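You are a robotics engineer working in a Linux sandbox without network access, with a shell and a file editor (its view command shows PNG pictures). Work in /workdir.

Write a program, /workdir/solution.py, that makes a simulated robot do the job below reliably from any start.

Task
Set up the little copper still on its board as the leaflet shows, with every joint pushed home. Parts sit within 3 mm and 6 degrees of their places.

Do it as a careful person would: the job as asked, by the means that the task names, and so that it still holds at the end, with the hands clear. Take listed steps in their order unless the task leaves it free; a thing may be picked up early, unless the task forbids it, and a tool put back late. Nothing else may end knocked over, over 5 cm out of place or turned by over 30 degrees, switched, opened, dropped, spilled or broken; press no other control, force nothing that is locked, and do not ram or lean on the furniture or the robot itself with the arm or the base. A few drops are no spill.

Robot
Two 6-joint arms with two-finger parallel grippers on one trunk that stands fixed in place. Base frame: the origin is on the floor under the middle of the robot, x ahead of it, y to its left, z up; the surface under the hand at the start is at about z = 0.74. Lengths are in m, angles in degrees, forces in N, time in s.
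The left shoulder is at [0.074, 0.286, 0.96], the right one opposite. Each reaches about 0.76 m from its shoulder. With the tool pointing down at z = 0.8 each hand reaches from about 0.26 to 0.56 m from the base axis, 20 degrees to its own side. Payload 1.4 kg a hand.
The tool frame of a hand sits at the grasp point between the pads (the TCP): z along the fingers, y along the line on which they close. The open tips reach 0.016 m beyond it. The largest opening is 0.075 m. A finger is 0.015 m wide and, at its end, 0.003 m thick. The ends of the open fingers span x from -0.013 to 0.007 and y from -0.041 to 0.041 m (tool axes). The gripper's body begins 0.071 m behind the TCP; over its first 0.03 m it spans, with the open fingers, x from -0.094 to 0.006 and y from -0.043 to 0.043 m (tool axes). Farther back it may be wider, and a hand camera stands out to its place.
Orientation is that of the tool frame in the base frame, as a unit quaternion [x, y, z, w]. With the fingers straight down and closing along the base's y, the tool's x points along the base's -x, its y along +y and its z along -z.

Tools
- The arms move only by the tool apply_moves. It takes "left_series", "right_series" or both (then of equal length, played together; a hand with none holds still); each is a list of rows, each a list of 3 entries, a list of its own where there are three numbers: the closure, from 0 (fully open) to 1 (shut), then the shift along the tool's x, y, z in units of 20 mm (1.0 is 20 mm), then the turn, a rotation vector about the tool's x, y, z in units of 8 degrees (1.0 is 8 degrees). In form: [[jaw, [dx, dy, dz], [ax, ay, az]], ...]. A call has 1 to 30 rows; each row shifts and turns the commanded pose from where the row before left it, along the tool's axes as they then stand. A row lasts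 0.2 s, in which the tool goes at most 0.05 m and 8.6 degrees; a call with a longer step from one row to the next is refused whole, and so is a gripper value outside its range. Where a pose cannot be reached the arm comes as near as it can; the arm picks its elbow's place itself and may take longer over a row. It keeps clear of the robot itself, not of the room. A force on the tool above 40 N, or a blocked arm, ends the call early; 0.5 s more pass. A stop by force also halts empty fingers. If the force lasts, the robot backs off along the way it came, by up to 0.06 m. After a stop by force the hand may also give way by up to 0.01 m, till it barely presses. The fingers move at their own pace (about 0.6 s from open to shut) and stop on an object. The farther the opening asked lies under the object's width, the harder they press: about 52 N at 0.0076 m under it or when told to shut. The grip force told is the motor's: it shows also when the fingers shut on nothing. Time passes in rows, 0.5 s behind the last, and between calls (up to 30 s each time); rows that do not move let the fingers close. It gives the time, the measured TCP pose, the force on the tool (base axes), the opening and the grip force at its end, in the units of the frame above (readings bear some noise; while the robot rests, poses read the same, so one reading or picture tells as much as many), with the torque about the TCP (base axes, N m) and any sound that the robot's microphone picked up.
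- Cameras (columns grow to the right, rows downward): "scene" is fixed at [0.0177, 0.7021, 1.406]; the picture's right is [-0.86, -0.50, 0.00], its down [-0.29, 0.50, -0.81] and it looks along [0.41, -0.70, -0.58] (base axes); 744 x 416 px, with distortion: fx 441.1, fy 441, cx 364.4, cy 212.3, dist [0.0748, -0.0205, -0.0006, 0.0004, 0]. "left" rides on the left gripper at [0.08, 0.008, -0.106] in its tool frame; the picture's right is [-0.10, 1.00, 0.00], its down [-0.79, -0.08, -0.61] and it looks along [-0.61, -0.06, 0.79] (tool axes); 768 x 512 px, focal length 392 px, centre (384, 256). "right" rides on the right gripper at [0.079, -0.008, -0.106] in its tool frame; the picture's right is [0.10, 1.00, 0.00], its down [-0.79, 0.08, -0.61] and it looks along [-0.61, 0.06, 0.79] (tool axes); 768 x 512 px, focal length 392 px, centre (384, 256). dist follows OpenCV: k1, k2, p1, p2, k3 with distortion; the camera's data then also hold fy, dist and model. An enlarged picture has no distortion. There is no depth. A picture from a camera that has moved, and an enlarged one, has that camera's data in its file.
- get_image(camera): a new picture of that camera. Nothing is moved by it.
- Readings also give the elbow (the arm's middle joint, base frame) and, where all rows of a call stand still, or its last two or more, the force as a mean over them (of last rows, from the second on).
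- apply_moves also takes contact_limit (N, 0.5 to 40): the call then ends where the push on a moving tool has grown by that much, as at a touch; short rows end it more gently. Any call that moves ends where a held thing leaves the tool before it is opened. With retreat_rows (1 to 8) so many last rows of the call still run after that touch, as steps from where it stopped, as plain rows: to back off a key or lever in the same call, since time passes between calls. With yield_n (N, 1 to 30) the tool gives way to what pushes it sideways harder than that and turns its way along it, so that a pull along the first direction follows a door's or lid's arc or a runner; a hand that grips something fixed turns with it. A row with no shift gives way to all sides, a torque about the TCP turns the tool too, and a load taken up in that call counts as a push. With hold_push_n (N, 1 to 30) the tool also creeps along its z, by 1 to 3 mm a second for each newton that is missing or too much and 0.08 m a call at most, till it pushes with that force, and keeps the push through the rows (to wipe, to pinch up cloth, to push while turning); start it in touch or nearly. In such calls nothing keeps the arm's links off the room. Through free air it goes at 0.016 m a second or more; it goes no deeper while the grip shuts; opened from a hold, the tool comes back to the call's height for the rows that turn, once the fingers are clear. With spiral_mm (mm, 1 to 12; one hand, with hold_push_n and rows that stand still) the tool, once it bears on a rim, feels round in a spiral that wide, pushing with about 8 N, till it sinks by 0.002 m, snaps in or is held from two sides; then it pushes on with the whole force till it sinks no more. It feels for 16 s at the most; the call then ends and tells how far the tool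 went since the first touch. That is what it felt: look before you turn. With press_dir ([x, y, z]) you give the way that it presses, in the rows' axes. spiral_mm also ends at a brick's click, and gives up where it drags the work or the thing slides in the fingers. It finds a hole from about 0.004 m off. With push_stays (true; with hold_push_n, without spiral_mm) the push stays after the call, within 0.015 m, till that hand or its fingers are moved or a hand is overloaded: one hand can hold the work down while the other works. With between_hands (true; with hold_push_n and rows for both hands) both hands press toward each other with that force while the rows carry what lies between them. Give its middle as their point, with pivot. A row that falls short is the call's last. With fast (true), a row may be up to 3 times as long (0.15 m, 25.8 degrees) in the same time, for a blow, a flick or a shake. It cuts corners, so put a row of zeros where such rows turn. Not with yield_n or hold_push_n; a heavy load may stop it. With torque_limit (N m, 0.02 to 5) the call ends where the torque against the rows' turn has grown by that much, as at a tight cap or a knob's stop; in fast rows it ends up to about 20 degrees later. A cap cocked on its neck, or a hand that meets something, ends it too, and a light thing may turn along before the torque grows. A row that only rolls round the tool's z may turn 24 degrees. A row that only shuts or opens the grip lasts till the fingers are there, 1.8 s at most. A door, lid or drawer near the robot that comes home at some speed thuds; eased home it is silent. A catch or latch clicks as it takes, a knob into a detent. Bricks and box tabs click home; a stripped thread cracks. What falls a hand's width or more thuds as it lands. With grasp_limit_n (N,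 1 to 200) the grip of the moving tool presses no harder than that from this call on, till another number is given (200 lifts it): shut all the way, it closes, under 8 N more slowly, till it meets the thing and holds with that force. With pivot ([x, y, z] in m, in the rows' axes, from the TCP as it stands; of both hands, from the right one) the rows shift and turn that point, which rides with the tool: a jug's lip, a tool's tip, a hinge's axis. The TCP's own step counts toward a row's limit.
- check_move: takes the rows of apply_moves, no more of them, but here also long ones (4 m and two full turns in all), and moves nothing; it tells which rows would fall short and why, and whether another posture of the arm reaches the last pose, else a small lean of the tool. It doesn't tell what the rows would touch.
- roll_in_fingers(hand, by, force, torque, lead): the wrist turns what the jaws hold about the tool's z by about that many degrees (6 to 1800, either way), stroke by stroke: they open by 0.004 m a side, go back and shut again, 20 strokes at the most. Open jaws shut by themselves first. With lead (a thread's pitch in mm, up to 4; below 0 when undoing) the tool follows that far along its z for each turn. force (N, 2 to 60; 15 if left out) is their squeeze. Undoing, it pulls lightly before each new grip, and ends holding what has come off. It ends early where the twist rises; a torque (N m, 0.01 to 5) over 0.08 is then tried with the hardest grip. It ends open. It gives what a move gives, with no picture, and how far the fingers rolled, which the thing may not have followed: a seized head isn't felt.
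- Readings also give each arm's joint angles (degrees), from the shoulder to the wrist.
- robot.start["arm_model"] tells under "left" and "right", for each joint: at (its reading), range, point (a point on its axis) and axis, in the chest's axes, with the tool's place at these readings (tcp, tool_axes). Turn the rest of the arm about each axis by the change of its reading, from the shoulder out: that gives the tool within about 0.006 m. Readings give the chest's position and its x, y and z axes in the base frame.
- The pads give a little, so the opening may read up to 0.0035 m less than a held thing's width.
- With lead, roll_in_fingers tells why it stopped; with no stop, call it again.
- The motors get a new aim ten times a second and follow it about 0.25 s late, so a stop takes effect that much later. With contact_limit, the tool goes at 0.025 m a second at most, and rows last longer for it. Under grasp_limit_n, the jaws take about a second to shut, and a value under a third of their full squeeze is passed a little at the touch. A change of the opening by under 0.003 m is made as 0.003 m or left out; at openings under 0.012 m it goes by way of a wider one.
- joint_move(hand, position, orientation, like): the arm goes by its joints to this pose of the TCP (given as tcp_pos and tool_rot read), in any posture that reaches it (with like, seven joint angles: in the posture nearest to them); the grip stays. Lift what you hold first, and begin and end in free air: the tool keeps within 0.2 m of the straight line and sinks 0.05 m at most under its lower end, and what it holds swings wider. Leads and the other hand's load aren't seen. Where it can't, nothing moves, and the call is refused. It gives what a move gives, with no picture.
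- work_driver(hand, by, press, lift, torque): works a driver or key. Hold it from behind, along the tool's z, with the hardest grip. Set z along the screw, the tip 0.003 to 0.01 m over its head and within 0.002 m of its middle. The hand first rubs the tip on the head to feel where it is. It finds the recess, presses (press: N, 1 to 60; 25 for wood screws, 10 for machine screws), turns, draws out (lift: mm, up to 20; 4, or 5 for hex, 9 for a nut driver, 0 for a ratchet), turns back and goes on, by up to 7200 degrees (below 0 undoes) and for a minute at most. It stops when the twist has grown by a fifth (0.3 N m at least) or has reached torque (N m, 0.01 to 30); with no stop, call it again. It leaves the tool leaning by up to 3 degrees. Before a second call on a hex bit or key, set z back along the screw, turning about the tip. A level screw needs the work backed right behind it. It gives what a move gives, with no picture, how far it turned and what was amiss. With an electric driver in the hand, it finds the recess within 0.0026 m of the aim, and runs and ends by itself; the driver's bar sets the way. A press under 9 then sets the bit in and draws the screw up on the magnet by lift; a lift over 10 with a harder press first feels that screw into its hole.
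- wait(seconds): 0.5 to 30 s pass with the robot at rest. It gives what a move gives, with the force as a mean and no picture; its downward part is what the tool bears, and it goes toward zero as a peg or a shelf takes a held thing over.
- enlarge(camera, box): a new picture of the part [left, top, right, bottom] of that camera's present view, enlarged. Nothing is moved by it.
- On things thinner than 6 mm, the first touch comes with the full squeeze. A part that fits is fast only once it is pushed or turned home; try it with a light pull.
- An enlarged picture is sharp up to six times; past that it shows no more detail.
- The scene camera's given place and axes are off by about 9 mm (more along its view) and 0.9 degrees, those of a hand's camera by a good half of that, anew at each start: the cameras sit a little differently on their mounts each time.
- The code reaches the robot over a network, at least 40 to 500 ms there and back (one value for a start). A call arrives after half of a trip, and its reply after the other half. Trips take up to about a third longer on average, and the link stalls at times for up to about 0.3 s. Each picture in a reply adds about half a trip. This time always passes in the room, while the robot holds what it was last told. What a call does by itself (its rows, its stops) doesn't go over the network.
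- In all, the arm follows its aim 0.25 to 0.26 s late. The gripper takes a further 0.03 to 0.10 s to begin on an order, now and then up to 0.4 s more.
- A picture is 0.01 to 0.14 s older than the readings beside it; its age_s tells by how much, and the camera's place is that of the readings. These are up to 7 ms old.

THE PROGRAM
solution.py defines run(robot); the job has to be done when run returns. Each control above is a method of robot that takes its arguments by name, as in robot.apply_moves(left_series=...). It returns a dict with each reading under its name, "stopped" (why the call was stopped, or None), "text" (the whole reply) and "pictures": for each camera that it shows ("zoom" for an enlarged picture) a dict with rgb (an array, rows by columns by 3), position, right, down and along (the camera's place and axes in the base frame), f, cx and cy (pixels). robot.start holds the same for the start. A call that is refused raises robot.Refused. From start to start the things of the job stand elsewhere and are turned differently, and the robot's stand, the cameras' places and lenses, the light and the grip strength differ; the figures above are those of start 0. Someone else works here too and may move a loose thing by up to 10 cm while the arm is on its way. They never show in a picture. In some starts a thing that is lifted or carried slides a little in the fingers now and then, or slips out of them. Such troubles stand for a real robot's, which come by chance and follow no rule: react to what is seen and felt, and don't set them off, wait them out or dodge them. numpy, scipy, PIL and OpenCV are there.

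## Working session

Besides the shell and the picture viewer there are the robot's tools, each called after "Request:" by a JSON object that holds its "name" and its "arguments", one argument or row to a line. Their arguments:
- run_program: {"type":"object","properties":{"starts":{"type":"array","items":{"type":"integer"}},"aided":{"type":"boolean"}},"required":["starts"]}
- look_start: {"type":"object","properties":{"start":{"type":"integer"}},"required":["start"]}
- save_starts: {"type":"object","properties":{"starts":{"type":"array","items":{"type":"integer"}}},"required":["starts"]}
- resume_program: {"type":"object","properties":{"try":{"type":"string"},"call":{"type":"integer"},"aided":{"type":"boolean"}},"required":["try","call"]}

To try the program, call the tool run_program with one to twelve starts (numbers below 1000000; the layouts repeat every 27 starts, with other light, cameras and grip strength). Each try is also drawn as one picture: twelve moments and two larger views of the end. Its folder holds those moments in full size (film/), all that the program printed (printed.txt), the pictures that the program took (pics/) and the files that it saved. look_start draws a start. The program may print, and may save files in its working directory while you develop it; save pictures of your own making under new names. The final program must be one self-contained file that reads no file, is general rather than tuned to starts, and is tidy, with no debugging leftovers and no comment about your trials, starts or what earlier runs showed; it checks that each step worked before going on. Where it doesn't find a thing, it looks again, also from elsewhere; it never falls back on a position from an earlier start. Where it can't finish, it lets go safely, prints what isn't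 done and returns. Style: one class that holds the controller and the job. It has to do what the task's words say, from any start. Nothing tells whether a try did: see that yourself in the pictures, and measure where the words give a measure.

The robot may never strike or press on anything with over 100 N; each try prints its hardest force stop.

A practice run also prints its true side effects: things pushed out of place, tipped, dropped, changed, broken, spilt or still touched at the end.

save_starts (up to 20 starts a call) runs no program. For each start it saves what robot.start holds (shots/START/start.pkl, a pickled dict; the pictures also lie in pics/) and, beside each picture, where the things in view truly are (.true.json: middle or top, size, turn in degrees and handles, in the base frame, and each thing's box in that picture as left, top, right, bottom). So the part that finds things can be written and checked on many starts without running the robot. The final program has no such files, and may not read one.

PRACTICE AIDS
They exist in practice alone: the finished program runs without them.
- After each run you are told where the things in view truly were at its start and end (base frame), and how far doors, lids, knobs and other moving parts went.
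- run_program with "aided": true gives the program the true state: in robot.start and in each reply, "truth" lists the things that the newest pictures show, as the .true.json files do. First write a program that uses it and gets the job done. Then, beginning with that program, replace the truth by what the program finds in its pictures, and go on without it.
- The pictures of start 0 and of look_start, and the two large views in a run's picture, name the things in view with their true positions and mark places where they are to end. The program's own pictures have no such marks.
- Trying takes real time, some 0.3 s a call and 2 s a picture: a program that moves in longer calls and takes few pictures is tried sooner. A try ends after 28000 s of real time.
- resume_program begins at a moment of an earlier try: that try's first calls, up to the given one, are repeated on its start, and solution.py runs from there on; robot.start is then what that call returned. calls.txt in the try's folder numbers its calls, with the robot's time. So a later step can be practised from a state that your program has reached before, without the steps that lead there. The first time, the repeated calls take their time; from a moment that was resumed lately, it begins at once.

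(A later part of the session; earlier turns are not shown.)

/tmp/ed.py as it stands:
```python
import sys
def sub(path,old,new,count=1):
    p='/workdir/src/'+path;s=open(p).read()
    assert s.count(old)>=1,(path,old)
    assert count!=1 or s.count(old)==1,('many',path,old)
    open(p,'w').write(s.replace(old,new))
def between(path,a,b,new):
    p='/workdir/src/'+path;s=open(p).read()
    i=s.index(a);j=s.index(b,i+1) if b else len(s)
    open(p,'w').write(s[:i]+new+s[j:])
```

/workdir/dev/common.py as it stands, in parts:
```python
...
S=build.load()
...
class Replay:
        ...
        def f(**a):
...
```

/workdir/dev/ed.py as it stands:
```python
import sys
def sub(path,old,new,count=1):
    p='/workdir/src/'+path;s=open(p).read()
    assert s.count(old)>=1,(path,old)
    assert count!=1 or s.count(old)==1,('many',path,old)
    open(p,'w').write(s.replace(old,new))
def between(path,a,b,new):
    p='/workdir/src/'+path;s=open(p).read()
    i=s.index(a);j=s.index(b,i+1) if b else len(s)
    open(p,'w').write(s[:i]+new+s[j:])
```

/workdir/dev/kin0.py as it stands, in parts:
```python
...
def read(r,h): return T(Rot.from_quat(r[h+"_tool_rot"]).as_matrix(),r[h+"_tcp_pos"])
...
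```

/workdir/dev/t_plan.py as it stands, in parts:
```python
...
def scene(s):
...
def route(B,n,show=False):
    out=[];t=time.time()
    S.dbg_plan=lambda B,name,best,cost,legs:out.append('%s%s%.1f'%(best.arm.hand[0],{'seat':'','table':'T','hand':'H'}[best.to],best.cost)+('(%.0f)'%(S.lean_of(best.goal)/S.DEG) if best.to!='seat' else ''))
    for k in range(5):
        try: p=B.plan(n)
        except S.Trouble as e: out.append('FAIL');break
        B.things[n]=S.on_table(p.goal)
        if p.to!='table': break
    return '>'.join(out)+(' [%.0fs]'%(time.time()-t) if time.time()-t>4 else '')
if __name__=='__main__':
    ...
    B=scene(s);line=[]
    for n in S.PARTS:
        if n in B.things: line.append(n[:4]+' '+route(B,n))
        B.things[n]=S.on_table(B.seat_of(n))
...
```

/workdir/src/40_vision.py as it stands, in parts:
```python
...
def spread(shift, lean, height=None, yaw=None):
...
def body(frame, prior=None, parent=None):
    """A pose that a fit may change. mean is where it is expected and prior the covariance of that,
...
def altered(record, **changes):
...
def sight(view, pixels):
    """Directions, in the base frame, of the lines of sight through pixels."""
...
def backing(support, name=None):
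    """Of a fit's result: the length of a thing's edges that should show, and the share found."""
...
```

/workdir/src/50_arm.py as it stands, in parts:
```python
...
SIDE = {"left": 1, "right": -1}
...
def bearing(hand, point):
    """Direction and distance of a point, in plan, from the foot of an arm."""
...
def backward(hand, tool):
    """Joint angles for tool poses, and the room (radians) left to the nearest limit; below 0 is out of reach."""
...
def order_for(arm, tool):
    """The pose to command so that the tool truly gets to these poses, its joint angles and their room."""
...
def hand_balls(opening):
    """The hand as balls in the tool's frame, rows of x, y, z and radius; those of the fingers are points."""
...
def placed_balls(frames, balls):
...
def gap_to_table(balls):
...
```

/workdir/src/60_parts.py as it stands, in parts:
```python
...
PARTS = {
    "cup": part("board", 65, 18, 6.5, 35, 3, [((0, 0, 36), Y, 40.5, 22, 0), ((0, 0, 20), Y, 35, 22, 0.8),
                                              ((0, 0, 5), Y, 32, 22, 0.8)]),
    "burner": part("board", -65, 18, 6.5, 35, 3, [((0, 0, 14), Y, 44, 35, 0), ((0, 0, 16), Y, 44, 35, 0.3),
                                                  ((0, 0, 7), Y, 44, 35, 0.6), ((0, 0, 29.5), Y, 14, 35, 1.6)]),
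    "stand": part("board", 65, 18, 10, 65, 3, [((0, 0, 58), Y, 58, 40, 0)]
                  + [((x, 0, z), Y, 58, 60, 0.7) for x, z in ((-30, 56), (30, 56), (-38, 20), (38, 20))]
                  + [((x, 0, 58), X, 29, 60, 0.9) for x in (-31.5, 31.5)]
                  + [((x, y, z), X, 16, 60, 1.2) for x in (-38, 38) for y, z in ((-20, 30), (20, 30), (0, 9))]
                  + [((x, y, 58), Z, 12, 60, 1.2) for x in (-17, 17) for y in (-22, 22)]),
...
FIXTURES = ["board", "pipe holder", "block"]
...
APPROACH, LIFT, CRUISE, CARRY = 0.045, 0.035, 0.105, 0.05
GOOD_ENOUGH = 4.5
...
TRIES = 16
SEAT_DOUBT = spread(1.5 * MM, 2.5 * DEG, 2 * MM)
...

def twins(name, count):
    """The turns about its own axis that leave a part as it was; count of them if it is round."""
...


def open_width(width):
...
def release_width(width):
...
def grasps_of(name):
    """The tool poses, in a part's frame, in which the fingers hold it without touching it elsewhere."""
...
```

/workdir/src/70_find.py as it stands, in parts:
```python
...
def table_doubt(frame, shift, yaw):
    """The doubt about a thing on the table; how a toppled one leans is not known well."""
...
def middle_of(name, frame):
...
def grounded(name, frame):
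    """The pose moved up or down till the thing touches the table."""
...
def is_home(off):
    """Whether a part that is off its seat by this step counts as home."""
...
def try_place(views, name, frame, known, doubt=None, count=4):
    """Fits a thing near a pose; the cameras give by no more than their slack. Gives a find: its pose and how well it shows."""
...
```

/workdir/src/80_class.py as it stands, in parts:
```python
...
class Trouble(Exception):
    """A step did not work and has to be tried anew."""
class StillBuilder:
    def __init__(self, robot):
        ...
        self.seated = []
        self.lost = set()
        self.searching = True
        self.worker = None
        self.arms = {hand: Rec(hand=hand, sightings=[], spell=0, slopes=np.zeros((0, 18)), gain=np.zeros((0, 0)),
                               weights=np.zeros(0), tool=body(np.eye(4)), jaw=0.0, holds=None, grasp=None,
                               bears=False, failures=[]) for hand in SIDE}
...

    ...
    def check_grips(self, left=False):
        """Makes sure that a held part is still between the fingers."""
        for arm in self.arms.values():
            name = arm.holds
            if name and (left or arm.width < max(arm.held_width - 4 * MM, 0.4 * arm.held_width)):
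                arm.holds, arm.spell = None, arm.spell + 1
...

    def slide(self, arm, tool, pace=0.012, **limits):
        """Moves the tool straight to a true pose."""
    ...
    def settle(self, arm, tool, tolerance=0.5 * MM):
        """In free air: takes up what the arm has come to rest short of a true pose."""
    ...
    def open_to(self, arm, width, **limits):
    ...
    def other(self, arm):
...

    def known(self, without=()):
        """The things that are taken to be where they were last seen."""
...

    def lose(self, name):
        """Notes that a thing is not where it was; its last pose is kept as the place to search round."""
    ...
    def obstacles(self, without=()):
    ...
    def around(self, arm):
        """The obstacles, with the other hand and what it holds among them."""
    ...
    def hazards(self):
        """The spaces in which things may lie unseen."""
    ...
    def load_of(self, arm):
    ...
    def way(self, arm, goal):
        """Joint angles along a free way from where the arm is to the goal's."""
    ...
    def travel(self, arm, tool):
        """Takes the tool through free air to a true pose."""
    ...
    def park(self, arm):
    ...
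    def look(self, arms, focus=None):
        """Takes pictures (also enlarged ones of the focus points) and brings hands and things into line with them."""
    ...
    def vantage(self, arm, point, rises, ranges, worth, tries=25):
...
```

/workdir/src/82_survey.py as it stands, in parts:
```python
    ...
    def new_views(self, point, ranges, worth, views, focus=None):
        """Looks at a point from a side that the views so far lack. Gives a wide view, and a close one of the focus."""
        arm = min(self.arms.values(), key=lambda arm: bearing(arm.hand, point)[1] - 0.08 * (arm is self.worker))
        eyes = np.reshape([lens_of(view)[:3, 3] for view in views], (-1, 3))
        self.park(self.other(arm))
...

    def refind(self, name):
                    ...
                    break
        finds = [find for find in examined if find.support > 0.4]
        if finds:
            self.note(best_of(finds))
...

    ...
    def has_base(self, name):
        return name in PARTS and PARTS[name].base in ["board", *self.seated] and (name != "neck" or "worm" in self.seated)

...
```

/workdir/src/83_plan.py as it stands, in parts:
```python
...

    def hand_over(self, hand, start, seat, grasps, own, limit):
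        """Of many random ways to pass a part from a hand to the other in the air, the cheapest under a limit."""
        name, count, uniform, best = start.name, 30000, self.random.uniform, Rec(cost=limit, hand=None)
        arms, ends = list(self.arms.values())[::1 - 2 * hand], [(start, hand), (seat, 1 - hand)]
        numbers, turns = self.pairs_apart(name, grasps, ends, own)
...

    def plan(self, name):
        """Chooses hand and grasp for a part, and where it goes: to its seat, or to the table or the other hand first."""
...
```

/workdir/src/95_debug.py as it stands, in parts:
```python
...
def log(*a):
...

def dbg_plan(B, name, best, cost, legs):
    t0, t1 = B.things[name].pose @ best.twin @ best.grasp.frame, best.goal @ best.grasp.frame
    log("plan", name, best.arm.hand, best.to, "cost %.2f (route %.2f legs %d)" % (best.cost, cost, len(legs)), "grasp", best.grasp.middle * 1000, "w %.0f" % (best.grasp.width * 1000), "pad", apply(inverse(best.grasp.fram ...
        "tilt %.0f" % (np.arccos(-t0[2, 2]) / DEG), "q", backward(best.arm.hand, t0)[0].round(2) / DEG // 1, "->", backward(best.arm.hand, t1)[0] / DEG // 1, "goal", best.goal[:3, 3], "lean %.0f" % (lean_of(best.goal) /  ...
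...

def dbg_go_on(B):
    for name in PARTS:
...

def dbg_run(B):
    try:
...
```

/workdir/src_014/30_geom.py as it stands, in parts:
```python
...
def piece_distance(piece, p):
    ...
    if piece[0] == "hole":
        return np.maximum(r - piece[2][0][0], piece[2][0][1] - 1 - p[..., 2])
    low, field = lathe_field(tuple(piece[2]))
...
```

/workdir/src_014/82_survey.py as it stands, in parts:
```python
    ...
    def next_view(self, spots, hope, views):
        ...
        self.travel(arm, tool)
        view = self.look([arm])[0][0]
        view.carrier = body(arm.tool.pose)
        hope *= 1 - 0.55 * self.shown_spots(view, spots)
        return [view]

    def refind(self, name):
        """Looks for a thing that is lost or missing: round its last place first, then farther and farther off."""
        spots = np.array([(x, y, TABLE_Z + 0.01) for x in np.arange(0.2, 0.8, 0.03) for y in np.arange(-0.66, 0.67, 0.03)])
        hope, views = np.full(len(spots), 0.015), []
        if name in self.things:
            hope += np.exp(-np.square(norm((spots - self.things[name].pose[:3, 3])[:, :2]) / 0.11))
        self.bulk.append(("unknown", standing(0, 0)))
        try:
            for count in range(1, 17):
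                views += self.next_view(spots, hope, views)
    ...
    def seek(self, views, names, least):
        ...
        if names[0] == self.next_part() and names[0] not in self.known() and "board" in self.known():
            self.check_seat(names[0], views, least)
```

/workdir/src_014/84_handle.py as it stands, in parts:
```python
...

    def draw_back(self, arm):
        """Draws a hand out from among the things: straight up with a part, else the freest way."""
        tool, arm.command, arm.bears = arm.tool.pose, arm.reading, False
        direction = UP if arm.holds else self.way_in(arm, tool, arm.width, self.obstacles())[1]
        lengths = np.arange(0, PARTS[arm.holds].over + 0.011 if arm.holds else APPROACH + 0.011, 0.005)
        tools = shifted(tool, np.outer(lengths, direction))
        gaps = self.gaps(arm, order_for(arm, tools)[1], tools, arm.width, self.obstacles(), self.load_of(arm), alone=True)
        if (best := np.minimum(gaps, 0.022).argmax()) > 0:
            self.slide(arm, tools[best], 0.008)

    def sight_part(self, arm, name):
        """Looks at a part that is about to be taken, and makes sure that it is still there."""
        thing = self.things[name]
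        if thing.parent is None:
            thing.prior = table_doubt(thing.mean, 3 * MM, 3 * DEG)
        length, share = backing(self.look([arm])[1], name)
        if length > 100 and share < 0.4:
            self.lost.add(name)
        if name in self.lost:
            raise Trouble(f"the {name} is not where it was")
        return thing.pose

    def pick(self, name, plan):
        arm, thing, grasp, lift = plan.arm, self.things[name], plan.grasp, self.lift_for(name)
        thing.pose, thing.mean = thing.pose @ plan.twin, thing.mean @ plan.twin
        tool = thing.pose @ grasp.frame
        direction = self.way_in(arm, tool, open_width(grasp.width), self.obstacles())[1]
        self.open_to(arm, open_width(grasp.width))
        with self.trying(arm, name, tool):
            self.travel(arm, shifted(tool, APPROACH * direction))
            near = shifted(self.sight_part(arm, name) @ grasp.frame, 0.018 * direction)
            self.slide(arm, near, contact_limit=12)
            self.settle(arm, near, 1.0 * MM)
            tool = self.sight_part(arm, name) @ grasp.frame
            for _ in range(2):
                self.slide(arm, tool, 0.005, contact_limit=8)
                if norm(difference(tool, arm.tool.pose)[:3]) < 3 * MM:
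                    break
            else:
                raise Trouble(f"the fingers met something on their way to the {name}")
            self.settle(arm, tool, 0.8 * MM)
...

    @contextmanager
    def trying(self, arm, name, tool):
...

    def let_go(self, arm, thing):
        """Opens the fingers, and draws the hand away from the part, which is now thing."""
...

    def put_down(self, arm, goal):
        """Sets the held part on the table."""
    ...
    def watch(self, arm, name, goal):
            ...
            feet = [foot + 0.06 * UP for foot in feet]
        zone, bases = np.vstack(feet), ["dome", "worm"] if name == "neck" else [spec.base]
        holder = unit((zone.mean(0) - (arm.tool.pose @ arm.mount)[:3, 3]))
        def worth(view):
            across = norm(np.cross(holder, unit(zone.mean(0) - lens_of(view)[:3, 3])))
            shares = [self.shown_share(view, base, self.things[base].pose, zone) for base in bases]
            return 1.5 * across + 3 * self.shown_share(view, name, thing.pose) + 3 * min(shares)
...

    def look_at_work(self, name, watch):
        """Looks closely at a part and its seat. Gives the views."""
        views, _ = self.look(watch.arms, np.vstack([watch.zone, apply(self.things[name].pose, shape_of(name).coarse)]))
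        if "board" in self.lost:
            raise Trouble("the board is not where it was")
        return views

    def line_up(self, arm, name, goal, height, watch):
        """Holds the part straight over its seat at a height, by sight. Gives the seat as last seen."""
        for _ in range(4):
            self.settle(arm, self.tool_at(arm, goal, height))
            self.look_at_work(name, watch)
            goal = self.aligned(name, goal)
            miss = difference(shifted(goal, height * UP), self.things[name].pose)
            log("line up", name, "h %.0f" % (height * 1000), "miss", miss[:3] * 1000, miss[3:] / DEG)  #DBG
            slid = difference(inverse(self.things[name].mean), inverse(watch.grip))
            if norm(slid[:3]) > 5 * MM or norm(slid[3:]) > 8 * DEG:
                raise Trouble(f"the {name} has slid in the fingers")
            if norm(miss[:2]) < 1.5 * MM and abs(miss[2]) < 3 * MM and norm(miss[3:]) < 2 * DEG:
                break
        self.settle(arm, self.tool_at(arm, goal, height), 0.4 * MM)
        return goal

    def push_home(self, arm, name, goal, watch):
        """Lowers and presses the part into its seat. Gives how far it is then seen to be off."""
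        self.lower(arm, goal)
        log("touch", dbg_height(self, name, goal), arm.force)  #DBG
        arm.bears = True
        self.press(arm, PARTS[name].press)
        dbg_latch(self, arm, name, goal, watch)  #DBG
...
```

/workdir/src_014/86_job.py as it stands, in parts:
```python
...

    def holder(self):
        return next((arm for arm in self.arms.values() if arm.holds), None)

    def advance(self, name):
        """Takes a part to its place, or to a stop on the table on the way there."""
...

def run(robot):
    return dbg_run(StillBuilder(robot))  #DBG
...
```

```bash
cd /workdir/dev; cat >> t_st.py <<'EOF'
print('----')
import collections
d=collections.defaultdict(list)
for x in g:
    if abs(x.frame[0,1])>.9 and x.middle[0]>0: d[tuple(x.middle*1000)+(int(np.sign(x.frame[2,0])),)].append(round(np.degrees(np.arctan2(x.frame[1,2],-x.frame[2,2]))))
for k,v in d.items(): print(np.array(k),sorted(set(v)))
for r in [r for r in rows if r[3]!=.012][::4]: print('%.1f'%r[0],*r[1:])
EOF
python3 t_st.py | sed -n '/----/,$p' | head -60
```

```text
----
[31.5  0.  58.  -1. ] [-180, -40, -10, 0, 10, 40]
[31.5  0.  58.   1. ] [-180, -10, 0, 10]
[ 38. -20.  30.  -1.] [-180, -170, -160, -150, -140, -120, 80, 90, 100, 110, 120, 130, 140, 150, 160, 170]
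[ 38. -20.  30.   1.] [-180, -170, -160, -150, -140, -130, -120, -110, -100, -90, -80, 50, 60, 70, 80, 90, 100, 110, 120, 130, 140, 150, 160, 170]
[38. 20. 30. -1.] [-180, -170, -160, -150, -140, -130, -120, -110, -100, -90, -80, 120, 140, 150, 160, 170]
[38. 20. 30.  1.] [-180, -170, -160, -150, -140, -130, -120, -110, -100, -90, -80, -70, -60, -50, 80, 90, 100, 110, 120, 130, 140, 150, 160, 170]
[38.  0.  9. -1.] [-180, -170, -160, -150, -140, -130, -120, -110, -100, -90, -80, 80, 90, 100, 110, 120, 130, 140, 150, 160, 170]
[38.  0.  9.  1.] [-180, -170, -160, -150, -140, -130, -120, -110, -100, -90, -80, -70, -60, -50, 50, 60, 70, 80, 90, 100, 110, 120, 130, 140, 150, 160, 170]
```

```bash
cd /workdir/dev; cat > /tmp/e1.py <<'EOF'
from ed import *
sub('60_parts.py','for y, z in ((-20, 30), (20, 30), (0, 9))]','for y, z in ((-20, 30), (20, 30), (-22, 21), (22, 21), (0, 9))]')
EOF
python3 /tmp/e1.py; python3 t_st.py | sed -n '3,4p;/----/,$p' | grep -v '^\[' | head -20; python3 t_plan.py 16
```

```text
0 94 0 inf
1 128 0 inf
----
16 cup r0.3; burn l1.5 [7s]; stan FAIL [11s]; furn l0.6; tub r0.9; boil l1.1; worm r1.2; siev l0.5; dome l1.3; neck rH6.9(20) [17s]; ther r0.7
```

```bash
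cd /workdir/dev; cat > t_st2.py <<'EOF'
from t_plan import *
s=16;B=scene(s);n='stand';g=S.grasps_of(n);F=B.things[n].pose
for x in g:
    if abs(x.frame[0,1])>.9 and x.frame[2,0]>0 and abs(x.middle[2]-.021)<1e-4 and x.frame[2,2]<-.3 and x.middle[0]>0:
        for tw in S.twins(n,1):
            T=F@tw@x.frame
            if T[0,2]>0:
                print(x.middle*1000,'lean %.0f'%np.degrees(np.arccos(-T[2,2])),'pad',S.apply(S.inverse(x.frame),x.middle[None])[0]*1000,[round(float(S.backward(h,T)[1])/S.DEG) for h in S.SIDE],'%.0f'%(S.gap_to_table(S.placed_balls(T,S.HAND_BALLS))*1000),S.backward('right',T)[0]/S.DEG//1)
EOF
python3 t_st2.py | head -30
```

```text
[ 38. -22.  21.] lean 30 pad [-3.  0.  6.] [-57, -49] 31 [  26.   72.   50.   27.   97. -167.]
[ 38. -22.  21.] lean 30 pad [-3.  0.  9.] [-57, -49] 34 [  26.   72.   51.   27.   97. -167.]
[ 38. -22.  21.] lean 40 pad [-6.  0.  0.] [-57, -50] 10 [  26.   70.   63.    6.   99. -168.]
[ 38. -22.  21.] lean 40 pad [-3.  0.  6.] [-57, -50] 12 [  26.   68.   67.    5.  100. -168.]
[ 38. -22.  21.] lean 40 pad [-3.  0.  9.] [-57, -50] 15 [  26.   67.   67.    5.  100. -168.]
[ 38. -22.  21.] lean 40 pad [-3.  0. 12.] [-57, -50] 17 [  26.   66.   68.    5.  100. -168.]
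[ 38. -22.  21.] lean 50 pad [-6.  0.  0.] [-57, -52] -9 [  27.   70.   73.  -13.  102. -170.]
[ 38. -22.  21.] lean 50 pad [-3.  0.  6.] [-57, -51] -7 [  27.   68.   76.  -14.  102. -170.]
[ 38. -22.  21.] lean 50 pad [-3.  0.  9.] [-57, -51] -5 [  27.   68.   77.  -15.  102. -170.]
[ 38. -22.  21.] lean 50 pad [-3.  0. 12.] [-57, -51] -3 [  27.   67.   78.  -15.  102. -170.]
[ 38. -22.  21.] lean 60 pad [-6.  0.  0.] [-31, -54] -26 [  27.   73.   77.  -31.  104. -172.]
[ 38. -22.  21.] lean 60 pad [-3.  0.  6.] [-31, -53] -26 [  27.   72.   80.  -32.  104. -172.]
[ 38. -22.  21.] lean 60 pad [-3.  0.  9.] [-30, -53] -25 [  27.   71.   81.  -33.  104. -172.]
[ 38. -22.  21.] lean 60 pad [-3.  0. 12.] [-30, -53] -23 [  27.   70.   82.  -33.  104. -172.]
[ 38. -22.  21.] lean 70 pad [-6.  0.  0.] [-39, -56] -44 [  27.   79.   77.  -46.  105. -175.]
[ 38. -22.  21.] lean 70 pad [-3.  0.  6.] [-39, -56] -44 [  27.   78.   79.  -48.  105. -175.]
[ 38. -22.  21.] lean 70 pad [-3.  0.  9.] [-39, -56] -43 [  27.   77.   81.  -49.  105. -175.]
[ 38. -22.  21.] lean 70 pad [-3.  0. 12.] [-39, -56] -42 [  28.   77.   82.  -49.  105. -175.]
[ 38. -22.  21.] lean 70 pad [-3.  0.  6.] [-45, -54] -44 [  33.   92.   45.  -27.  111. -172.]
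[ 38. -22.  21.] lean 70 pad [-3.  0.  9.] [-44, -54] -43 [  34.   91.   47.  -28.  111. -172.]
[ 38. -22.  21.] lean 70 pad [-3.  0. 12.] [-44, -54] -42 [  34.   90.   49.  -29.  111. -172.]
[38. 22. 21.] lean 70 pad [-3.  0.  6.] [-57, -57] -44 [  26.   85.   61.  -37.  104. -175.]
[38. 22. 21.] lean 70 pad [-3.  0.  9.] [-57, -57] -43 [  26.   84.   62.  -38.  104. -175.]
[38. 22. 21.] lean 70 pad [-3.  0. 12.] [-57, -57] -42 [  26.   84.   64.  -38.  104. -175.]
[38. 22. 21.] lean 30 pad [-3.  0.  6.] [-24, -57] 31 [  33.   90.   13.   47.  101. -161.]
[38. 22. 21.] lean 30 pad [-3.  0.  9.] [-24, -42] 34 [  33.   86.   22.   43.  101. -161.]
[38. 22. 21.] lean 40 pad [-6.  0.  0.] [-27, -44] 10 [  34.   77.   47.   16.  104. -162.]
[38. 22. 21.] lean 40 pad [-3.  0.  6.] [-26, -44] 12 [  34.   75.   51.   15.  104. -162.]
[38. 22. 21.] lean 40 pad [-3.  0.  9.] [-26, -44] 15 [  34.   74.   52.   14.  104. -162.]
[38. 22. 21.] lean 40 pad [-3.  0. 12.] [-26, -44] 17 [  34.   73.   54.   14.  104. -162.]
```

```bash
cd /workdir/dev; cat > t_st2.py <<'EOF'
from t_plan import *
import collections
for w in (29,31,33):
  for y,z in ((0,58),(0,61),(3,58),(-3,58),(3,61),(-3,61)):
    S.PARTS['stand'].grasps=[((46-w/2,y,z),S.X,w,60,0)];S.grasps_of.cache_clear();d=collections.defaultdict(list)
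    for x in S.grasps_of('stand'):
        a=round(np.degrees(np.arctan2(x.frame[1,2],-x.frame[2,2])))
        if x.frame[2,0]<-.01 and 0<a<80: d[a].append(round(S.apply(S.inverse(x.frame),x.middle[None])[0,2]*1000))
    print(w,y,z,dict(d))
EOF
python3 t_st2.py | head -30
```

```text
29 0 58 {40: [6], 10: [12]}
29 0 61 {50: [6, 12], 40: [6, 12], 30: [12], 20: [12], 10: [9, 12]}
29 3 58 {40: [6], 10: [12]}
29 -3 58 {10: [12]}
29 3 61 {50: [6, 12], 40: [0, 6, 12], 30: [12], 20: [12], 10: [9, 12]}
29 -3 61 {30: [12], 20: [12], 10: [9, 12]}
31 0 58 {40: [6], 10: [12]}
31 0 61 {50: [6, 12], 40: [6, 12], 30: [12], 20: [12], 10: [9, 12]}
31 3 58 {40: [6], 10: [12]}
31 -3 58 {10: [12]}
31 3 61 {50: [6, 12], 40: [0, 6, 12], 30: [12], 20: [12], 10: [9, 12]}
31 -3 61 {30: [12], 20: [12], 10: [9, 12]}
33 0 58 {40: [6], 10: [12]}
33 0 61 {50: [6, 12], 40: [0, 6, 12], 30: [12], 20: [12], 10: [9, 12]}
33 3 58 {40: [6], 10: [12]}
33 -3 58 {40: [6], 10: [12]}
33 3 61 {60: [6, 12], 50: [6, 12], 40: [0, 6, 12], 30: [12], 20: [12], 10: [9, 12]}
33 -3 61 {40: [6, 12], 30: [12], 20: [12], 10: [9, 12]}
```

```bash
cd /workdir/dev; cat > t_st2.py <<'EOF'
from t_plan import *
MM=.001
for w in (29,33):
  for lean in (20,30,40,50):
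    a=np.radians(lean);z=np.array([0,np.sin(a),-np.cos(a)]);y=np.array([1.,0,0]);x=np.cross(y,z)
    if x[2]>0: y=-y;x=-x
    axes=np.column_stack([x,y,z]);out=[]
    for point in ((-6,0,0),(-3,0,6),(-3,0,9),(-3,0,12)):
        fr=S.pose(axes,(np.array((46-w/2,0,61))-axes@point)*MM);r=[]
        for o in (w+3,w+8,w+16):
            b=S.placed_balls(fr,S.hand_balls(o*MM));d=S.distance(S.shape_of('stand'),b[:,:3])-b[:,3];r.append('%.1f'%(d.min()*1000))
        out.append(' '.join(r)+' @'+str((b[d.argmin(),:3]*1000).round()))
    print(w,lean,' | '.join(out))
EOF
python3 t_st2.py | head -30
```

```text
29 20 0.8 0.9 0.9 @[ 9.  1. 52.] | 0.7 0.7 0.7 @[ 9. -5. 52.] | 1.2 1.2 1.2 @[ 9. -4. 52.] | 1.5 4.0 4.0 @[ 9. -5. 55.]
29 30 0.6 0.6 0.6 @[ 9. 10. 52.] | 0.6 0.6 0.6 @[ 9.  4. 52.] | 0.6 0.6 0.6 @[ 9. -2. 52.] | 1.5 3.2 3.2 @[ 9. -4. 54.]
29 40 -1.2 -0.0 1.7 @[ 9.  7. 50.] | 0.7 1.4 1.4 @[ 9.  5. 52.] | 0.6 0.6 0.6 @[ 9. -1. 51.] | 0.8 1.6 2.7 @[ 9. -2. 54.]
29 50 -1.7 -0.1 0.1 @[  8. -22.  64.] | -0.4 1.3 1.6 @[ 9.  0. 50.] | 0.1 0.1 0.6 @[ 9.  1. 51.] | -0.5 1.2 2.1 @[  9. -19.  66.]
33 20 0.9 0.9 0.9 @[ 5.  1. 52.] | 0.7 0.7 0.7 @[ 5. -5. 52.] | 1.2 1.2 1.2 @[ 5. -4. 52.] | 1.5 4.0 4.0 @[ 5. -5. 55.]
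33 30 0.6 0.6 0.6 @[ 5. 10. 52.] | 0.6 0.6 0.6 @[ 5.  4. 52.] | 0.6 0.6 0.6 @[ 5. -2. 52.] | 1.5 3.2 3.2 @[ 5. -4. 54.]
33 40 0.8 1.7 1.7 @[ 5.  7. 50.] | 1.4 1.4 1.4 @[ 5.  5. 52.] | 0.6 0.6 0.6 @[ 5. -1. 51.] | 1.5 2.7 2.7 @[ 5. -2. 54.]
33 50 0.1 0.1 0.1 @[  4. -22.  64.] | 1.5 1.6 1.6 @[ 5.  0. 50.] | 0.4 0.6 0.6 @[ 5.  1. 51.] | 1.5 2.1 2.1 @[  5. -19.  66.]
```

```bash
cd /workdir/dev; cat > /tmp/e1.py <<'EOF'
from ed import *
sub('60_parts.py','for y, z in ((-20, 30), (20, 30), (-22, 21), (22, 21), (0, 9))]','for y, z in ((-20, 30), (20, 30), (0, 9))]')
sub('30_geom.py','return np.maximum(r - piece[2][0][0], piece[2][0][1] - 1 - p[..., 2])','return r - piece[2][0][0]')
sub('60_parts.py','[((x, 0, 58), X, 29, 60, 0.9) for x in (-31.5, 31.5)]','[((x, 0, 59), X, 29, 60, 0.9) for x in (-31.5, 31.5)]')
EOF
python3 /tmp/e1.py; python3 t_st.py | sed -n '3,4p;/----/,$p' | head -30; python3 t_plan.py 16
```

```text
0 94 0 inf
1 128 0 inf
----
[31.5  0.  59.  -1. ] [-180, -40, -30, -20, -10, 0, 10, 20, 30, 40]
[31.5  0.  59.   1. ] [-180, -170, -160, -140, -10, 0, 10, 140, 160, 170]
[ 38. -20.  30.  -1.] [-180, -170, -160, -150, -140, -120, 80, 90, 100, 110, 120, 130, 140, 150, 160, 170]
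[ 38. -20.  30.   1.] [-180, -170, -160, -150, -140, -130, -120, -110, -100, -90, -80, 50, 60, 70, 80, 90, 100, 110, 120, 130, 140, 150, 160, 170]
[38. 20. 30. -1.] [-180, -170, -160, -150, -140, -130, -120, -110, -100, -90, -80, 120, 140, 150, 160, 170]
[38. 20. 30.  1.] [-180, -170, -160, -150, -140, -130, -120, -110, -100, -90, -80, -70, -60, -50, 80, 90, 100, 110, 120, 130, 140, 150, 160, 170]
[38.  0.  9. -1.] [-180, -170, -160, -150, -140, -130, -120, -110, -100, -90, -80, 80, 90, 100, 110, 120, 130, 140, 150, 160, 170]
[38.  0.  9.  1.] [-180, -170, -160, -150, -140, -130, -120, -110, -100, -90, -80, -70, -60, -50, 50, 60, 70, 80, 90, 100, 110, 120, 130, 140, 150, 160, 170]
16 cup r0.3; burn l1.5 [7s]; stan FAIL [11s]; furn l0.6; tub r0.9; boil l1.1; worm r1.2; siev l0.5; dome l1.3; neck rH6.9(20) [19s]; ther r0.7
```

```bash
cd /workdir/dev; cat > t_st2.py <<'EOF'
from t_plan import *
import collections
for w in (29,31):
  for y,z in ((0,61),(3,61),(5,60),(6,61),(8,60)):
    S.PARTS['stand'].grasps=[((46-w/2,y,z),S.X,w,60,0)];S.grasps_of.cache_clear();d=collections.defaultdict(list)
    for x in S.grasps_of('stand'):
        a=round(np.degrees(np.arctan2(x.frame[1,2],-x.frame[2,2])))
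        if x.frame[2,0]<-.01 and 30<a<80: d[a].append(round(S.apply(S.inverse(x.frame),x.middle[None])[0,2]*1000))
    print(w,y,z,dict(d))
EOF
python3 t_st2.py | head -30
```

```text
29 0 61 {50: [6, 12], 40: [6, 9, 12]}
29 3 61 {50: [6, 9, 12], 40: [0, 6, 9, 12]}
29 5 60 {50: [9, 12], 40: [9, 12]}
29 6 61 {60: [12], 50: [9, 12], 40: [9, 12]}
29 8 60 {50: [12], 40: [12]}
31 0 61 {50: [6, 12], 40: [6, 9, 12]}
31 3 61 {50: [6, 9, 12], 40: [0, 6, 9, 12]}
31 5 60 {50: [6, 9, 12], 40: [6, 9, 12]}
31 6 61 {60: [12], 50: [6, 9, 12], 40: [6, 9, 12]}
31 8 60 {60: [9], 50: [9, 12], 40: [9, 12]}
```

```bash
cd /workdir/dev; cat > /tmp/e1.py <<'EOF'
from ed import *
sub('60_parts.py','''for x in (-31.5, 31.5)]
''','''for x in (-31.5, 31.5)]
                  + [((x, y, 61), X, 32, 60, 1.6) for x in (-30, 30) for y in (-5, 5)]
''')
EOF
python3 /tmp/e1.py; python3 t_st.py | sed -n '3,4p;/----/,$p' | grep -v '^\[' | head -30; python3 t_plan.py 16
```

```text
0 98 0 inf
1 142 0 inf
----
14.2 1 [30.  5. 61.] 0.032 [ 0.85  0.17 -0.5 ] cup -18 29 inf
11.3 0 [-30.   5.  61.] 0.032 [ 0.85  0.17 -0.5 ] cup -3 29 inf
9.5 1 [-30.   5.  61.] 0.032 [ 0.85  0.17 -0.5 ] cup -3 29 inf
3.1 1 [30.  5. 61.] 0.032 [ 0.75  0.15 -0.64] cup -4 30 inf
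-57.3 1 [-30.  -5.  61.] 0.032 [ 0.75  0.15 -0.64] cup -7 30 inf
16 cup r0.3; burn l1.5 [7s]; stan FAIL [10s]; furn l0.6; tub r0.9; boil l1.1; worm r1.2; siev l0.5; dome l1.3; neck rH6.9(20) [17s]; ther r0.7
```

```bash
cd /workdir/dev; cat > /tmp/e1.py <<'EOF'
from ed import *
# ---- planning
between('83_plan.py','    def plan(self, name):',None,'''    def first_place(self, name):
        """A part's grasps, their own costs and its present place; if it is held, only the grasp it has will do there."""
        thing, grasps, arm = self.things[name], grasps_of(name), self.holder()
        if arm:
            grasps = grasps + [altered(arm.grasp, frame=inverse(thing.mean))]
        start = self.place(name, thing.pose, grasps, self.lift_for(name))
        if arm:
            start.checked[:], start.least[:], start.least[list(SIDE).index(arm.hand), -1] = True, np.inf, 0.0
        return grasps, np.array([grasp.cost for grasp in grasps], np.float32), start

    def plan(self, name, aside=False):
        """Chooses hand and grasp for a part, and where it goes: to its seat, or to the table or the other hand first.

        A part that is to be set aside goes to the table. Gives None if there is no way.
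        """
        (grasps, own, start), best = self.first_place(name), Rec(cost=np.inf, hand=None)

        def better(end, stops, limit):
            cost, legs = self.route(start, end, stops, grasps, own, limit)
            if cost >= limit:
                return best
            hand, number, _, put = legs[0]
            return Rec(cost=cost + aside * end.fee, hand=hand, number=number, to="table" if aside or put is not end else "seat",
                       goal=put.frames[put.costs[hand, :, number].argmin()])

        if aside:
            for stop in self.stops_for(name, grasps):
                best = better(stop, [], best.cost - stop.fee)
        else:
            seat = self.place(name, self.seat_of(name), grasps, PARTS[name].over, release_width)
            best = better(seat, [], GOOD_ENOUGH)
            if best.hand is None:
                for hand in (0, 1):
                    best = self.hand_over(hand, start, seat, grasps, own, best)
                best = better(seat, self.stops_for(name, grasps), best.cost)
        if best.hand is None:
            return None
        best.arm, best.grasp = list(self.arms.values())[best.hand], grasps[best.number]
        best.twin = inverse(self.things[name].pose) @ start.frames[start.costs[best.hand, :, best.number].argmin()]
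        dbg_plan(self, name, best)  #DBG
        return best

    def grasp_cost(self, name):
        """The cost of the cheapest grasp of a part where it lies."""
        grasps, own, start = self.first_place(name)
        while True:
            costs = own + start.least
            hand, number = np.unravel_index(costs.argmin(), costs.shape)
            if not self.check_grasp(start, hand, grasps, number):
                return costs.min()

    def barred_parts(self):
        """The parts that can be grasped now, but hardly once the parts before them are in their places."""
        things, later = self.things, {}
        self.things = dict(things)
        for name in PARTS:
            if name in self.known() and name != "neck":
                later[name] = self.grasp_cost(name)
            self.things[name] = body(self.seat_of(name))
        self.things = things
        log("later", {n: round(float(c), 1) for n, c in later.items()})  #DBG
        return [name for name, cost in later.items() if cost > GOOD_ENOUGH and cost > self.grasp_cost(name) + GOOD_ENOUGH]
''')
sub('83_plan.py','''    def hand_over(self, hand, start, seat, grasps, own, limit):
        """Of many random ways to pass a part from a hand to the other in the air, the cheapest under a limit."""
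        name, count, uniform, best = start.name, 30000, self.random.uniform, Rec(cost=limit, hand=None)
''','''    def hand_over(self, hand, start, seat, grasps, own, best):
        """The cheapest of the best plan so far and of many random ways to pass the part to the other hand in the air."""
        name, count, uniform = start.name, 30000, self.random.uniform
''')
sub('95_debug.py','def dbg_plan(B, name, best, cost, legs):','def dbg_plan(B, name, best):')
sub('95_debug.py','"cost %.2f (route %.2f legs %d)" % (best.cost, cost, len(legs))','"cost %.2f" % best.cost')

# ---- controller
sub('80_class.py','''        self.lost = set()
''','''        self.barred = []
        self.lost = set()
        self.retaken = []
''')
sub('80_class.py','''    def known(self, without=()):''','''    def holder(self):
        return next((arm for arm in self.arms.values() if arm.holds), None)

    def known(self, without=()):''')
sub('82_survey.py','''        arm = min(self.arms.values(), key=lambda arm: bearing(arm.hand, point)[1] - 0.08 * (arm is self.worker))
''','''        arm = min(self.arms.values(), key=lambda arm: bearing(arm.hand, point)[1] - 0.08 * (arm is self.worker) + bool(arm.holds))
''')
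sub('82_survey.py','''        for arm in self.arms.values():
            self.rise(arm)
''','''        self.searching = True
        for arm in self.arms.values():
            self.rise(arm)
''')
sub('82_survey.py','''        finds = [find for find in examined if find.support > 0.4]
''','''        self.searching, finds = False, [find for find in examined if find.support > 0.4]
''')

# ---- handling
between('84_handle.py','    def draw_back','    @contextmanager','''    def draw_back(self, arm):
        """Draws a hand out from among the things: straight up with a part, else the freest way."""
        tool, arm.command, arm.bears = arm.tool.pose, arm.reading, False
        direction = UP if arm.holds else self.way_in(arm, tool, arm.width, self.around(arm))[1]
        lengths = np.arange(0, PARTS[arm.holds].over + 0.011 if arm.holds else APPROACH + 0.011, 0.005)
        tools = shifted(tool, np.outer(lengths, direction))
        gaps = self.gaps(arm, order_for(arm, tools)[1], tools, arm.width, self.around(arm), self.load_of(arm), alone=True)
        if (best := np.minimum(gaps, 0.022).argmax()) > 0:
            self.slide(arm, tools[best], 0.008)

    def rise(self, arm):
        """Lifts a hand straight up, as far as it is free to go, out of the spaces in which things may lie unseen."""
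        heights, load = np.arange(0, 0.2, 0.01), self.load_of(arm)
        tools = shifted(arm.tool.pose, np.outer(heights, UP))
        _, q, room = order_for(arm, tools)
        gaps, risks = (self.gaps(arm, q, tools, arm.width, things, load) for things in (self.obstacles(), self.hazards()))
        free = np.cumprod((heights == 0) | ((room > 2 * DEG) & (gaps > min(gaps[0], 0.01) - MM))) > 0
        if (best := np.where(free, np.minimum(risks + 0.01 * heights, 0.01), -1).argmax()) > 0:
            self.slide(arm, tools[best])

    def sight_part(self, arm, name):
        """Looks at a part that is about to be taken, and makes sure that it is still there."""
        thing = self.things[name]
        if thing.parent is None:
            thing.prior = table_doubt(thing.mean, 3 * MM, 3 * DEG)
        length, share = backing(self.look([arm])[1], name)
        if name in self.lost or (length > 100 and share < 0.4):
            self.lose(name)
            raise Trouble(f"the {name} is not where it was")
        return thing.pose

    def take(self, name, plan):
        """Brings the open fingers round a part, by sight, and shuts them."""
        arm, thing, grasp = plan.arm, self.things[name], plan.grasp
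        thing.pose, thing.mean = thing.pose @ plan.twin, thing.mean @ plan.twin
        tool = thing.pose @ grasp.frame
        direction = self.way_in(arm, tool, open_width(grasp.width), self.around(arm))[1]
        self.open_to(arm, open_width(grasp.width))
        with self.trying(arm, name, tool):
            self.travel(arm, shifted(tool, APPROACH * direction))
            near = shifted(self.sight_part(arm, name) @ grasp.frame, 0.018 * direction)
            self.slide(arm, near, contact_limit=12)
            self.settle(arm, near, 1.0 * MM)
            tool = self.sight_part(arm, name) @ grasp.frame
            for _ in range(2):
                self.slide(arm, tool, 0.005, contact_limit=8)
                if norm(difference(tool, arm.tool.pose)[:3]) < 3 * MM:
                    break
            else:
                raise Trouble(f"the fingers met something on their way to the {name}")
            self.settle(arm, tool, 0.8 * MM)
            self.grip(arm, name, grasp)

    def pick(self, name, plan):
        """Takes a part and lifts it. If it then hangs by the very tips, it is put back to be taken anew."""
        arm, thing, lift = plan.arm, self.things[name], self.lift_for(name)
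        self.park(self.other(arm))
        self.worker = arm
        self.take(name, plan)
        self.slide(arm, shifted(arm.tool.pose, lift * UP), 0.008)
        self.look([arm])
        meant, middle = (apply(frame, plan.grasp.middle[None])[0] for frame in (inverse(plan.grasp.frame), self.things[name].mean))
        log("on the pads", meant * 1000, "->", middle * 1000)  #DBG
        insecure = norm(middle - meant) > 3 * MM and (middle[2] > 13.5 * MM or middle[0] > 3.5 * MM)
        if insecure and thing.parent is None and name != "neck" and self.retaken.count(name) < 2:
            self.retaken.append(name)
            self.put_down(arm, thing.pose)
            raise Trouble(f"the {name} has slid in the fingers")

    def pass_on(self, arm, plan):
        """Holds a part out in the air for the other hand to take it, and lets go of it."""
        name, held, taker = arm.holds, self.things[arm.holds], self.other(arm)
        self.park(taker)
        self.travel(arm, self.tool_at(arm, plan.goal))
        self.look([arm])
        arm.holds, self.things[name] = None, body(held.pose, spread(6 * MM, 3 * DEG), body(np.eye(4)))
        try:
            self.take(name, plan.onward)
        finally:
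            if not taker.holds:
                arm.holds, self.things[name] = name, held
                self.lost.discard(name)
        self.worker = taker
        self.open_and_leave(arm)
        self.look([taker])

''')
between('84_handle.py','    def let_go','    def put_down','''    def open_and_leave(self, arm):
        arm.holds, arm.bears, arm.spell = None, False, arm.spell + 1
        self.open_to(arm, release_width(arm.grasp.width))
        direction = self.way_in(arm, arm.tool.pose, arm.width, self.around(arm))[1]
        self.slide(arm, shifted(arm.tool.pose, APPROACH * direction), 0.008)

    def let_go(self, arm, thing):
        """Draws the hand away from the part that it holds, which is now thing."""
        self.things[arm.holds] = thing
        self.open_and_leave(arm)

''')
sub('84_handle.py','''        self.look([arm])

    # ------------------------------------------------------------ seating
''','''        self.look([arm])

    def set_aside(self, arm):
        """Puts a held part on the table: so that it rests there if that can be done, else as it is."""
        name, frame = arm.holds, self.things[arm.holds].pose
        spots = sorted(self.free_spots(name), key=lambda spot: bearing(arm.hand, spot)[1])
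        goals = [grounded(name, shifted(frame, spot - middle_of(name, frame))) for spot in spots]
        self.attempt(self.park, self.other(arm))
        for goal in ([plan.goal] if (plan := self.plan(name, aside=True)) else []) + goals:
            if arm.holds:
                self.attempt(self.put_down, arm, goal)

    # ------------------------------------------------------------ seating
''')
between('84_handle.py','    def look_at_work','    def push_home','''    def look_at_work(self, name, watch):
        """Looks closely at a part and its seat, and makes sure that what it goes on is still there. Gives the views."""
        views, support = self.look(watch.arms, np.vstack([watch.zone, apply(self.things[name].pose, shape_of(name).coarse)]))
        for base in ["board", *bases_of(name)]:
            length, share = backing(support, base)
            if base in self.lost or (length > 300 and share < 0.25):
                self.lose(base)
                raise Trouble(f"the {base} is not where it was")
        return views

    def line_up(self, arm, name, goal, height, watch):
        """Holds the part straight over its seat at a height, by sight. Gives the seat as last seen."""
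        for _ in range(4):
            self.settle(arm, self.tool_at(arm, goal, height))
            self.look_at_work(name, watch)
            goal = self.aligned(name, goal)
            miss = difference(shifted(goal, height * UP), self.things[name].pose)
            log("line up", name, "h %.0f" % (height * 1000), "miss", miss[:3] * 1000, miss[3:] / DEG)  #DBG
            slid = difference(inverse(self.things[name].mean), inverse(watch.grip))
            if norm(slid[:3]) > 5 * MM or norm(slid[3:]) > 8 * DEG:
                tools = np.array([self.tool_at(arm, goal, share * height) for share in (0, 0.5, 1)])
                if self.nearness(arm, tools, arm.width, self.around(arm)) > GOOD_ENOUGH:
                    raise Trouble(f"the {name} has slid in the fingers")
            if norm(miss[:2]) < 1.5 * MM and abs(miss[2]) < 3 * MM and norm(miss[3:]) < 2 * DEG:
                break
        self.settle(arm, self.tool_at(arm, goal, height), 0.4 * MM)
        return goal

''')
sub('84_handle.py','zone, bases = np.vstack(feet), ["dome", "worm"] if name == "neck" else [spec.base]','zone = np.vstack(feet)')
sub('84_handle.py','for base in bases]','for base in bases_of(name)]')
sub('60_parts.py','def twins(name, count):','''def bases_of(name):
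    return ["dome", "worm"] if name == "neck" else [PARTS[name].base]


def twins(name, count):''')
sub('82_survey.py','''name in PARTS and PARTS[name].base in ["board", *self.seated] and (name != "neck" or "worm" in self.seated)''','''name in PARTS and set(bases_of(name)) <= {"board", *self.seated}''')
between('84_handle.py','''            self.check_seat(name''',None,'''            find = self.on_seat(name, self.look_at_work(name, watch))
            if find.support > 0.35:
                self.note(find)
            else:
                self.lose(name)
            log("released", dbg_height(self, name, goal), dbg_truth(self, name))  #DBG
            if name not in self.seated:
                raise Trouble(f"the {name} does not sit as it should")

    def on_seat(self, name, views):
        """The best find of a part on its seat or a little over it."""
        near = self.things[name].pose if name in self.things and self.things[name].pose[2, 2] > 0.9 else np.eye(4)
        seat, heights = self.aligned(name, near), np.arange(0, PARTS[name].entry + 4 * MM, 3.5 * MM)
        finds = [try_place(views, name, shifted(seat, height * UP), self.known([name]), SEAT_DOUBT) for height in heights]
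        find = max(finds, key=lambda find: find.support - 5 * abs(find.pose[2, 3] - seat[2, 3]))
        log("on seat", name, "len %.0f" % find.length, " ".join("%.2f@%.1f" % (f.support, (f.pose[2, 3] - seat[2, 3]) * 1000) for f in finds), difference(find.pose, seat) * np.repeat((1000, 1 / DEG), 3))  #DBG
        return find
''')

# ---- job
between('86_job.py','    def holder','def run(robot)','''    def trace(self, name):
        """Looks once for a thing that is not needed now, since it may lie in the way; if it does not show, it is forgotten."""
        self.attempt(self.refind, name)
        if name in self.lost:
            self.lost.remove(name)
            del self.things[name]

    def advance(self, name):
        """Takes the next step with a part: finds it, or takes it to its place or to a stop on the way there."""
        if "board" not in self.known():
            return self.refind("board")
        if not self.holder():
            if name not in self.known():
                return self.refind(name)
            if self.lost:
                return self.trace(min(self.lost))
            plan = self.plan(name, aside=name in self.barred)
            if plan is None:
                self.lose(name)
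                raise Trouble(f"no grasp takes the {name} to its place")
            self.pick(name, plan)
        arm = self.holder()
        plan = self.plan(name) if arm.holds == name and name not in self.barred else None
        if plan is None:
            self.barred = [other for other in self.barred if other != name]
            return self.set_aside(arm)
        if plan.to == "seat":
            return self.seat(arm, name, plan.goal)
        if plan.to == "hand":
            return self.pass_on(arm, plan)
        self.park(self.other(arm))
        return self.put_down(arm, plan.goal)

    def attempt(self, step, *arguments):
        """Runs a step. Gives what went wrong, or None."""
        try:
            step(*arguments)
        except (Trouble, self.robot.Refused) as trouble:
            log("TROUBLE", step.__name__, trouble)  #DBG
            return str(trouble)
        return None

    def recover(self, again):
        """Gets the hands clear after a trouble; if it is the same trouble again, the empty ones go out of the way."""
        for arm in sorted(self.arms.values(), key=lambda arm: bool(arm.holds)):
            self.attempt(self.draw_back, arm)
            if again and not arm.holds:
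                self.attempt(self.park, arm)

    def assemble(self):
        """Keeps at the first part that is not home till all are; the barred ones are brought near beforehand."""
        steps, trouble = [], None
        while name := next(iter(self.barred), self.next_part()):
            if name not in steps:
                dbg_save(self, name)  #DBG
                for arm in self.arms.values():
                    arm.failures.clear()
            steps.append(name)
            if steps.count(name) > TRIES:
                raise Trouble(trouble or f"the {name} could not be taken in a way that fits its place")
            if failed := self.attempt(self.advance, name):
                self.recover(failed == trouble)
                trouble = failed

    def inspect(self):
        """Looks at the whole still from both sides, and makes sure that the parts which show are still home."""
        points = np.vstack([apply(self.things[name].pose, shape_of(name).coarse) for name in PARTS])
        for arm in self.arms.values():
            self.open_to(arm, 0.0, grasp_limit_n=10)
            tool = self.vantage(arm, points.mean(0), (10, 35), (0.3, 0.45), lambda view: sum(
                self.shown_share(view, name, self.things[name].pose) for name in PARTS), 10)
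            if tool is not None:
                self.attempt(self.travel, arm, tool)
        views, _ = self.look(list(self.arms.values()), points)
        for name in PARTS:
            find = self.on_seat(name, views)
            if find.length > 250 and not (find.support > 0.25 and is_home(difference(find.pose, self.aligned(name, find.pose)))):
                self.seated.remove(name)

    def build(self):
        if dbg_resume(self): return self.assemble(), self.inspect()  #DBG
        self.find_things(self.survey())
        for name in [*PARTS, *FIXTURES]:
            if name not in self.known():
                self.trace(name)
        self.barred = self.barred_parts()
        self.assemble()
        self.inspect()

    def work(self):
        trouble = self.attempt(self.build)
        if self.holder():
            self.set_aside(self.holder())
        for arm in self.arms.values():
            self.attempt(self.park, arm)
        missing = [name for name in PARTS if name not in self.seated]
        if missing:
            print(f"Not done: {', '.join(missing)} not in place" + (f" ({trouble})." if trouble else "."))
        else:
            print("The still is set up." + (f" The last look failed: {trouble}." if trouble else ""))


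''')
between('95_debug.py','def dbg_go_on','def dbg_run','')
EOF
python3 /tmp/e1.py
python3 - <<'EOF'
import re
s=open('/workdir/dev/t_plan.py').read()
s=s.replace("lambda B,name,best,cost,legs:","lambda B,name,best:").replace("""        try: p=B.plan(n)
        except S.Trouble as e: out.append('FAIL');break
""","""        p=B.plan(n,n in B.barred)
        if p is None: out.append('FAIL');break
""").replace("        if p.to!='table': break\n","        if n in B.barred: B.barred.remove(n);break\n        if p.to!='table': break\n").replace("    for n in S.PARTS:\n        if n in B.things: line","    t=time.time();B.barred=B.barred_parts();line.append('barred %s %.0fs'%(B.barred,time.time()-t))\n    for n in list(B.barred): line.append(n[:4]+' '+route(B,n))\n    for n in S.PARTS:\n        if n in B.things: line")
open('/workdir/dev/t_plan.py','w').write(s)
EOF
(OMP_NUM_THREADS=1 python3 t_plan.py 2 6 > /tmp/p1.txt 2>&1 &); OMP_NUM_THREADS=1 python3 t_plan.py 16 12; sleep 5; cat /tmp/p1.txt
```

```text
[0 0s] later {'cup': 0.1, 'burner': 0.6, 'stand': inf, 'furnace': 0.2, 'tub': 0.3, 'boiler': 0.9, 'worm': 0.6, 'sieve': 0.3, 'dome': 0.9, 'thermometer': 0.3}
16 barred ['stand'] 12s; stan rT5.8(0); cup r0.3; burn l1.5 [6s]; stan r1.2; furn l0.6; tub r0.9; boil l1.1; worm r1.2; siev l0.5; dome l1.3; neck rH6.7(13) [16s]; ther r0.7
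[0 0s] later {'cup': 0.1, 'burner': 2.1, 'stand': 0.3, 'furnace': 0.2, 'tub': 0.3, 'boiler': 0.9, 'worm': 0.6, 'sieve': 0.2, 'dome': 0.7, 'thermometer': 0.3}
12 barred [] 4s; cup r0.3; burn l3.3; stan r0.6; furn r0.6; tub r1.2; boil l1.3; worm l1.4; siev l0.5; dome l1.4; neck rH6.2(19) [5s]; ther r0.8
[0 0s] later {'cup': 0.1, 'burner': 0.8, 'stand': 0.1, 'furnace': 0.2, 'tub': 0.3, 'boiler': 0.7, 'worm': 0.6, 'sieve': 0.2, 'dome': 0.7, 'thermometer': 0.4}
2 barred [] 10s; cup r0.3; burn l1.9 [5s]; stan r0.3; furn r0.6; tub r0.8; boil l1.1; worm r1.2; siev l0.5; dome l1.3; neck rH7.5(18) [16s]; ther r1.6
[0 0s] later {'cup': 0.1, 'burner': 0.7, 'stand': 0.3, 'furnace': 0.2, 'tub': 0.3, 'boiler': 0.7, 'worm': 0.6, 'sieve': 0.4, 'dome': 0.9, 'thermometer': 4.5}
6 barred [] 4s; cup r0.3; burn l1.5 [4s]; stan l1.1; furn l0.6; tub r0.8; boil l1.1; worm l1.1; siev l0.6; dome l1.2; neck r1.0; ther r4.8
```

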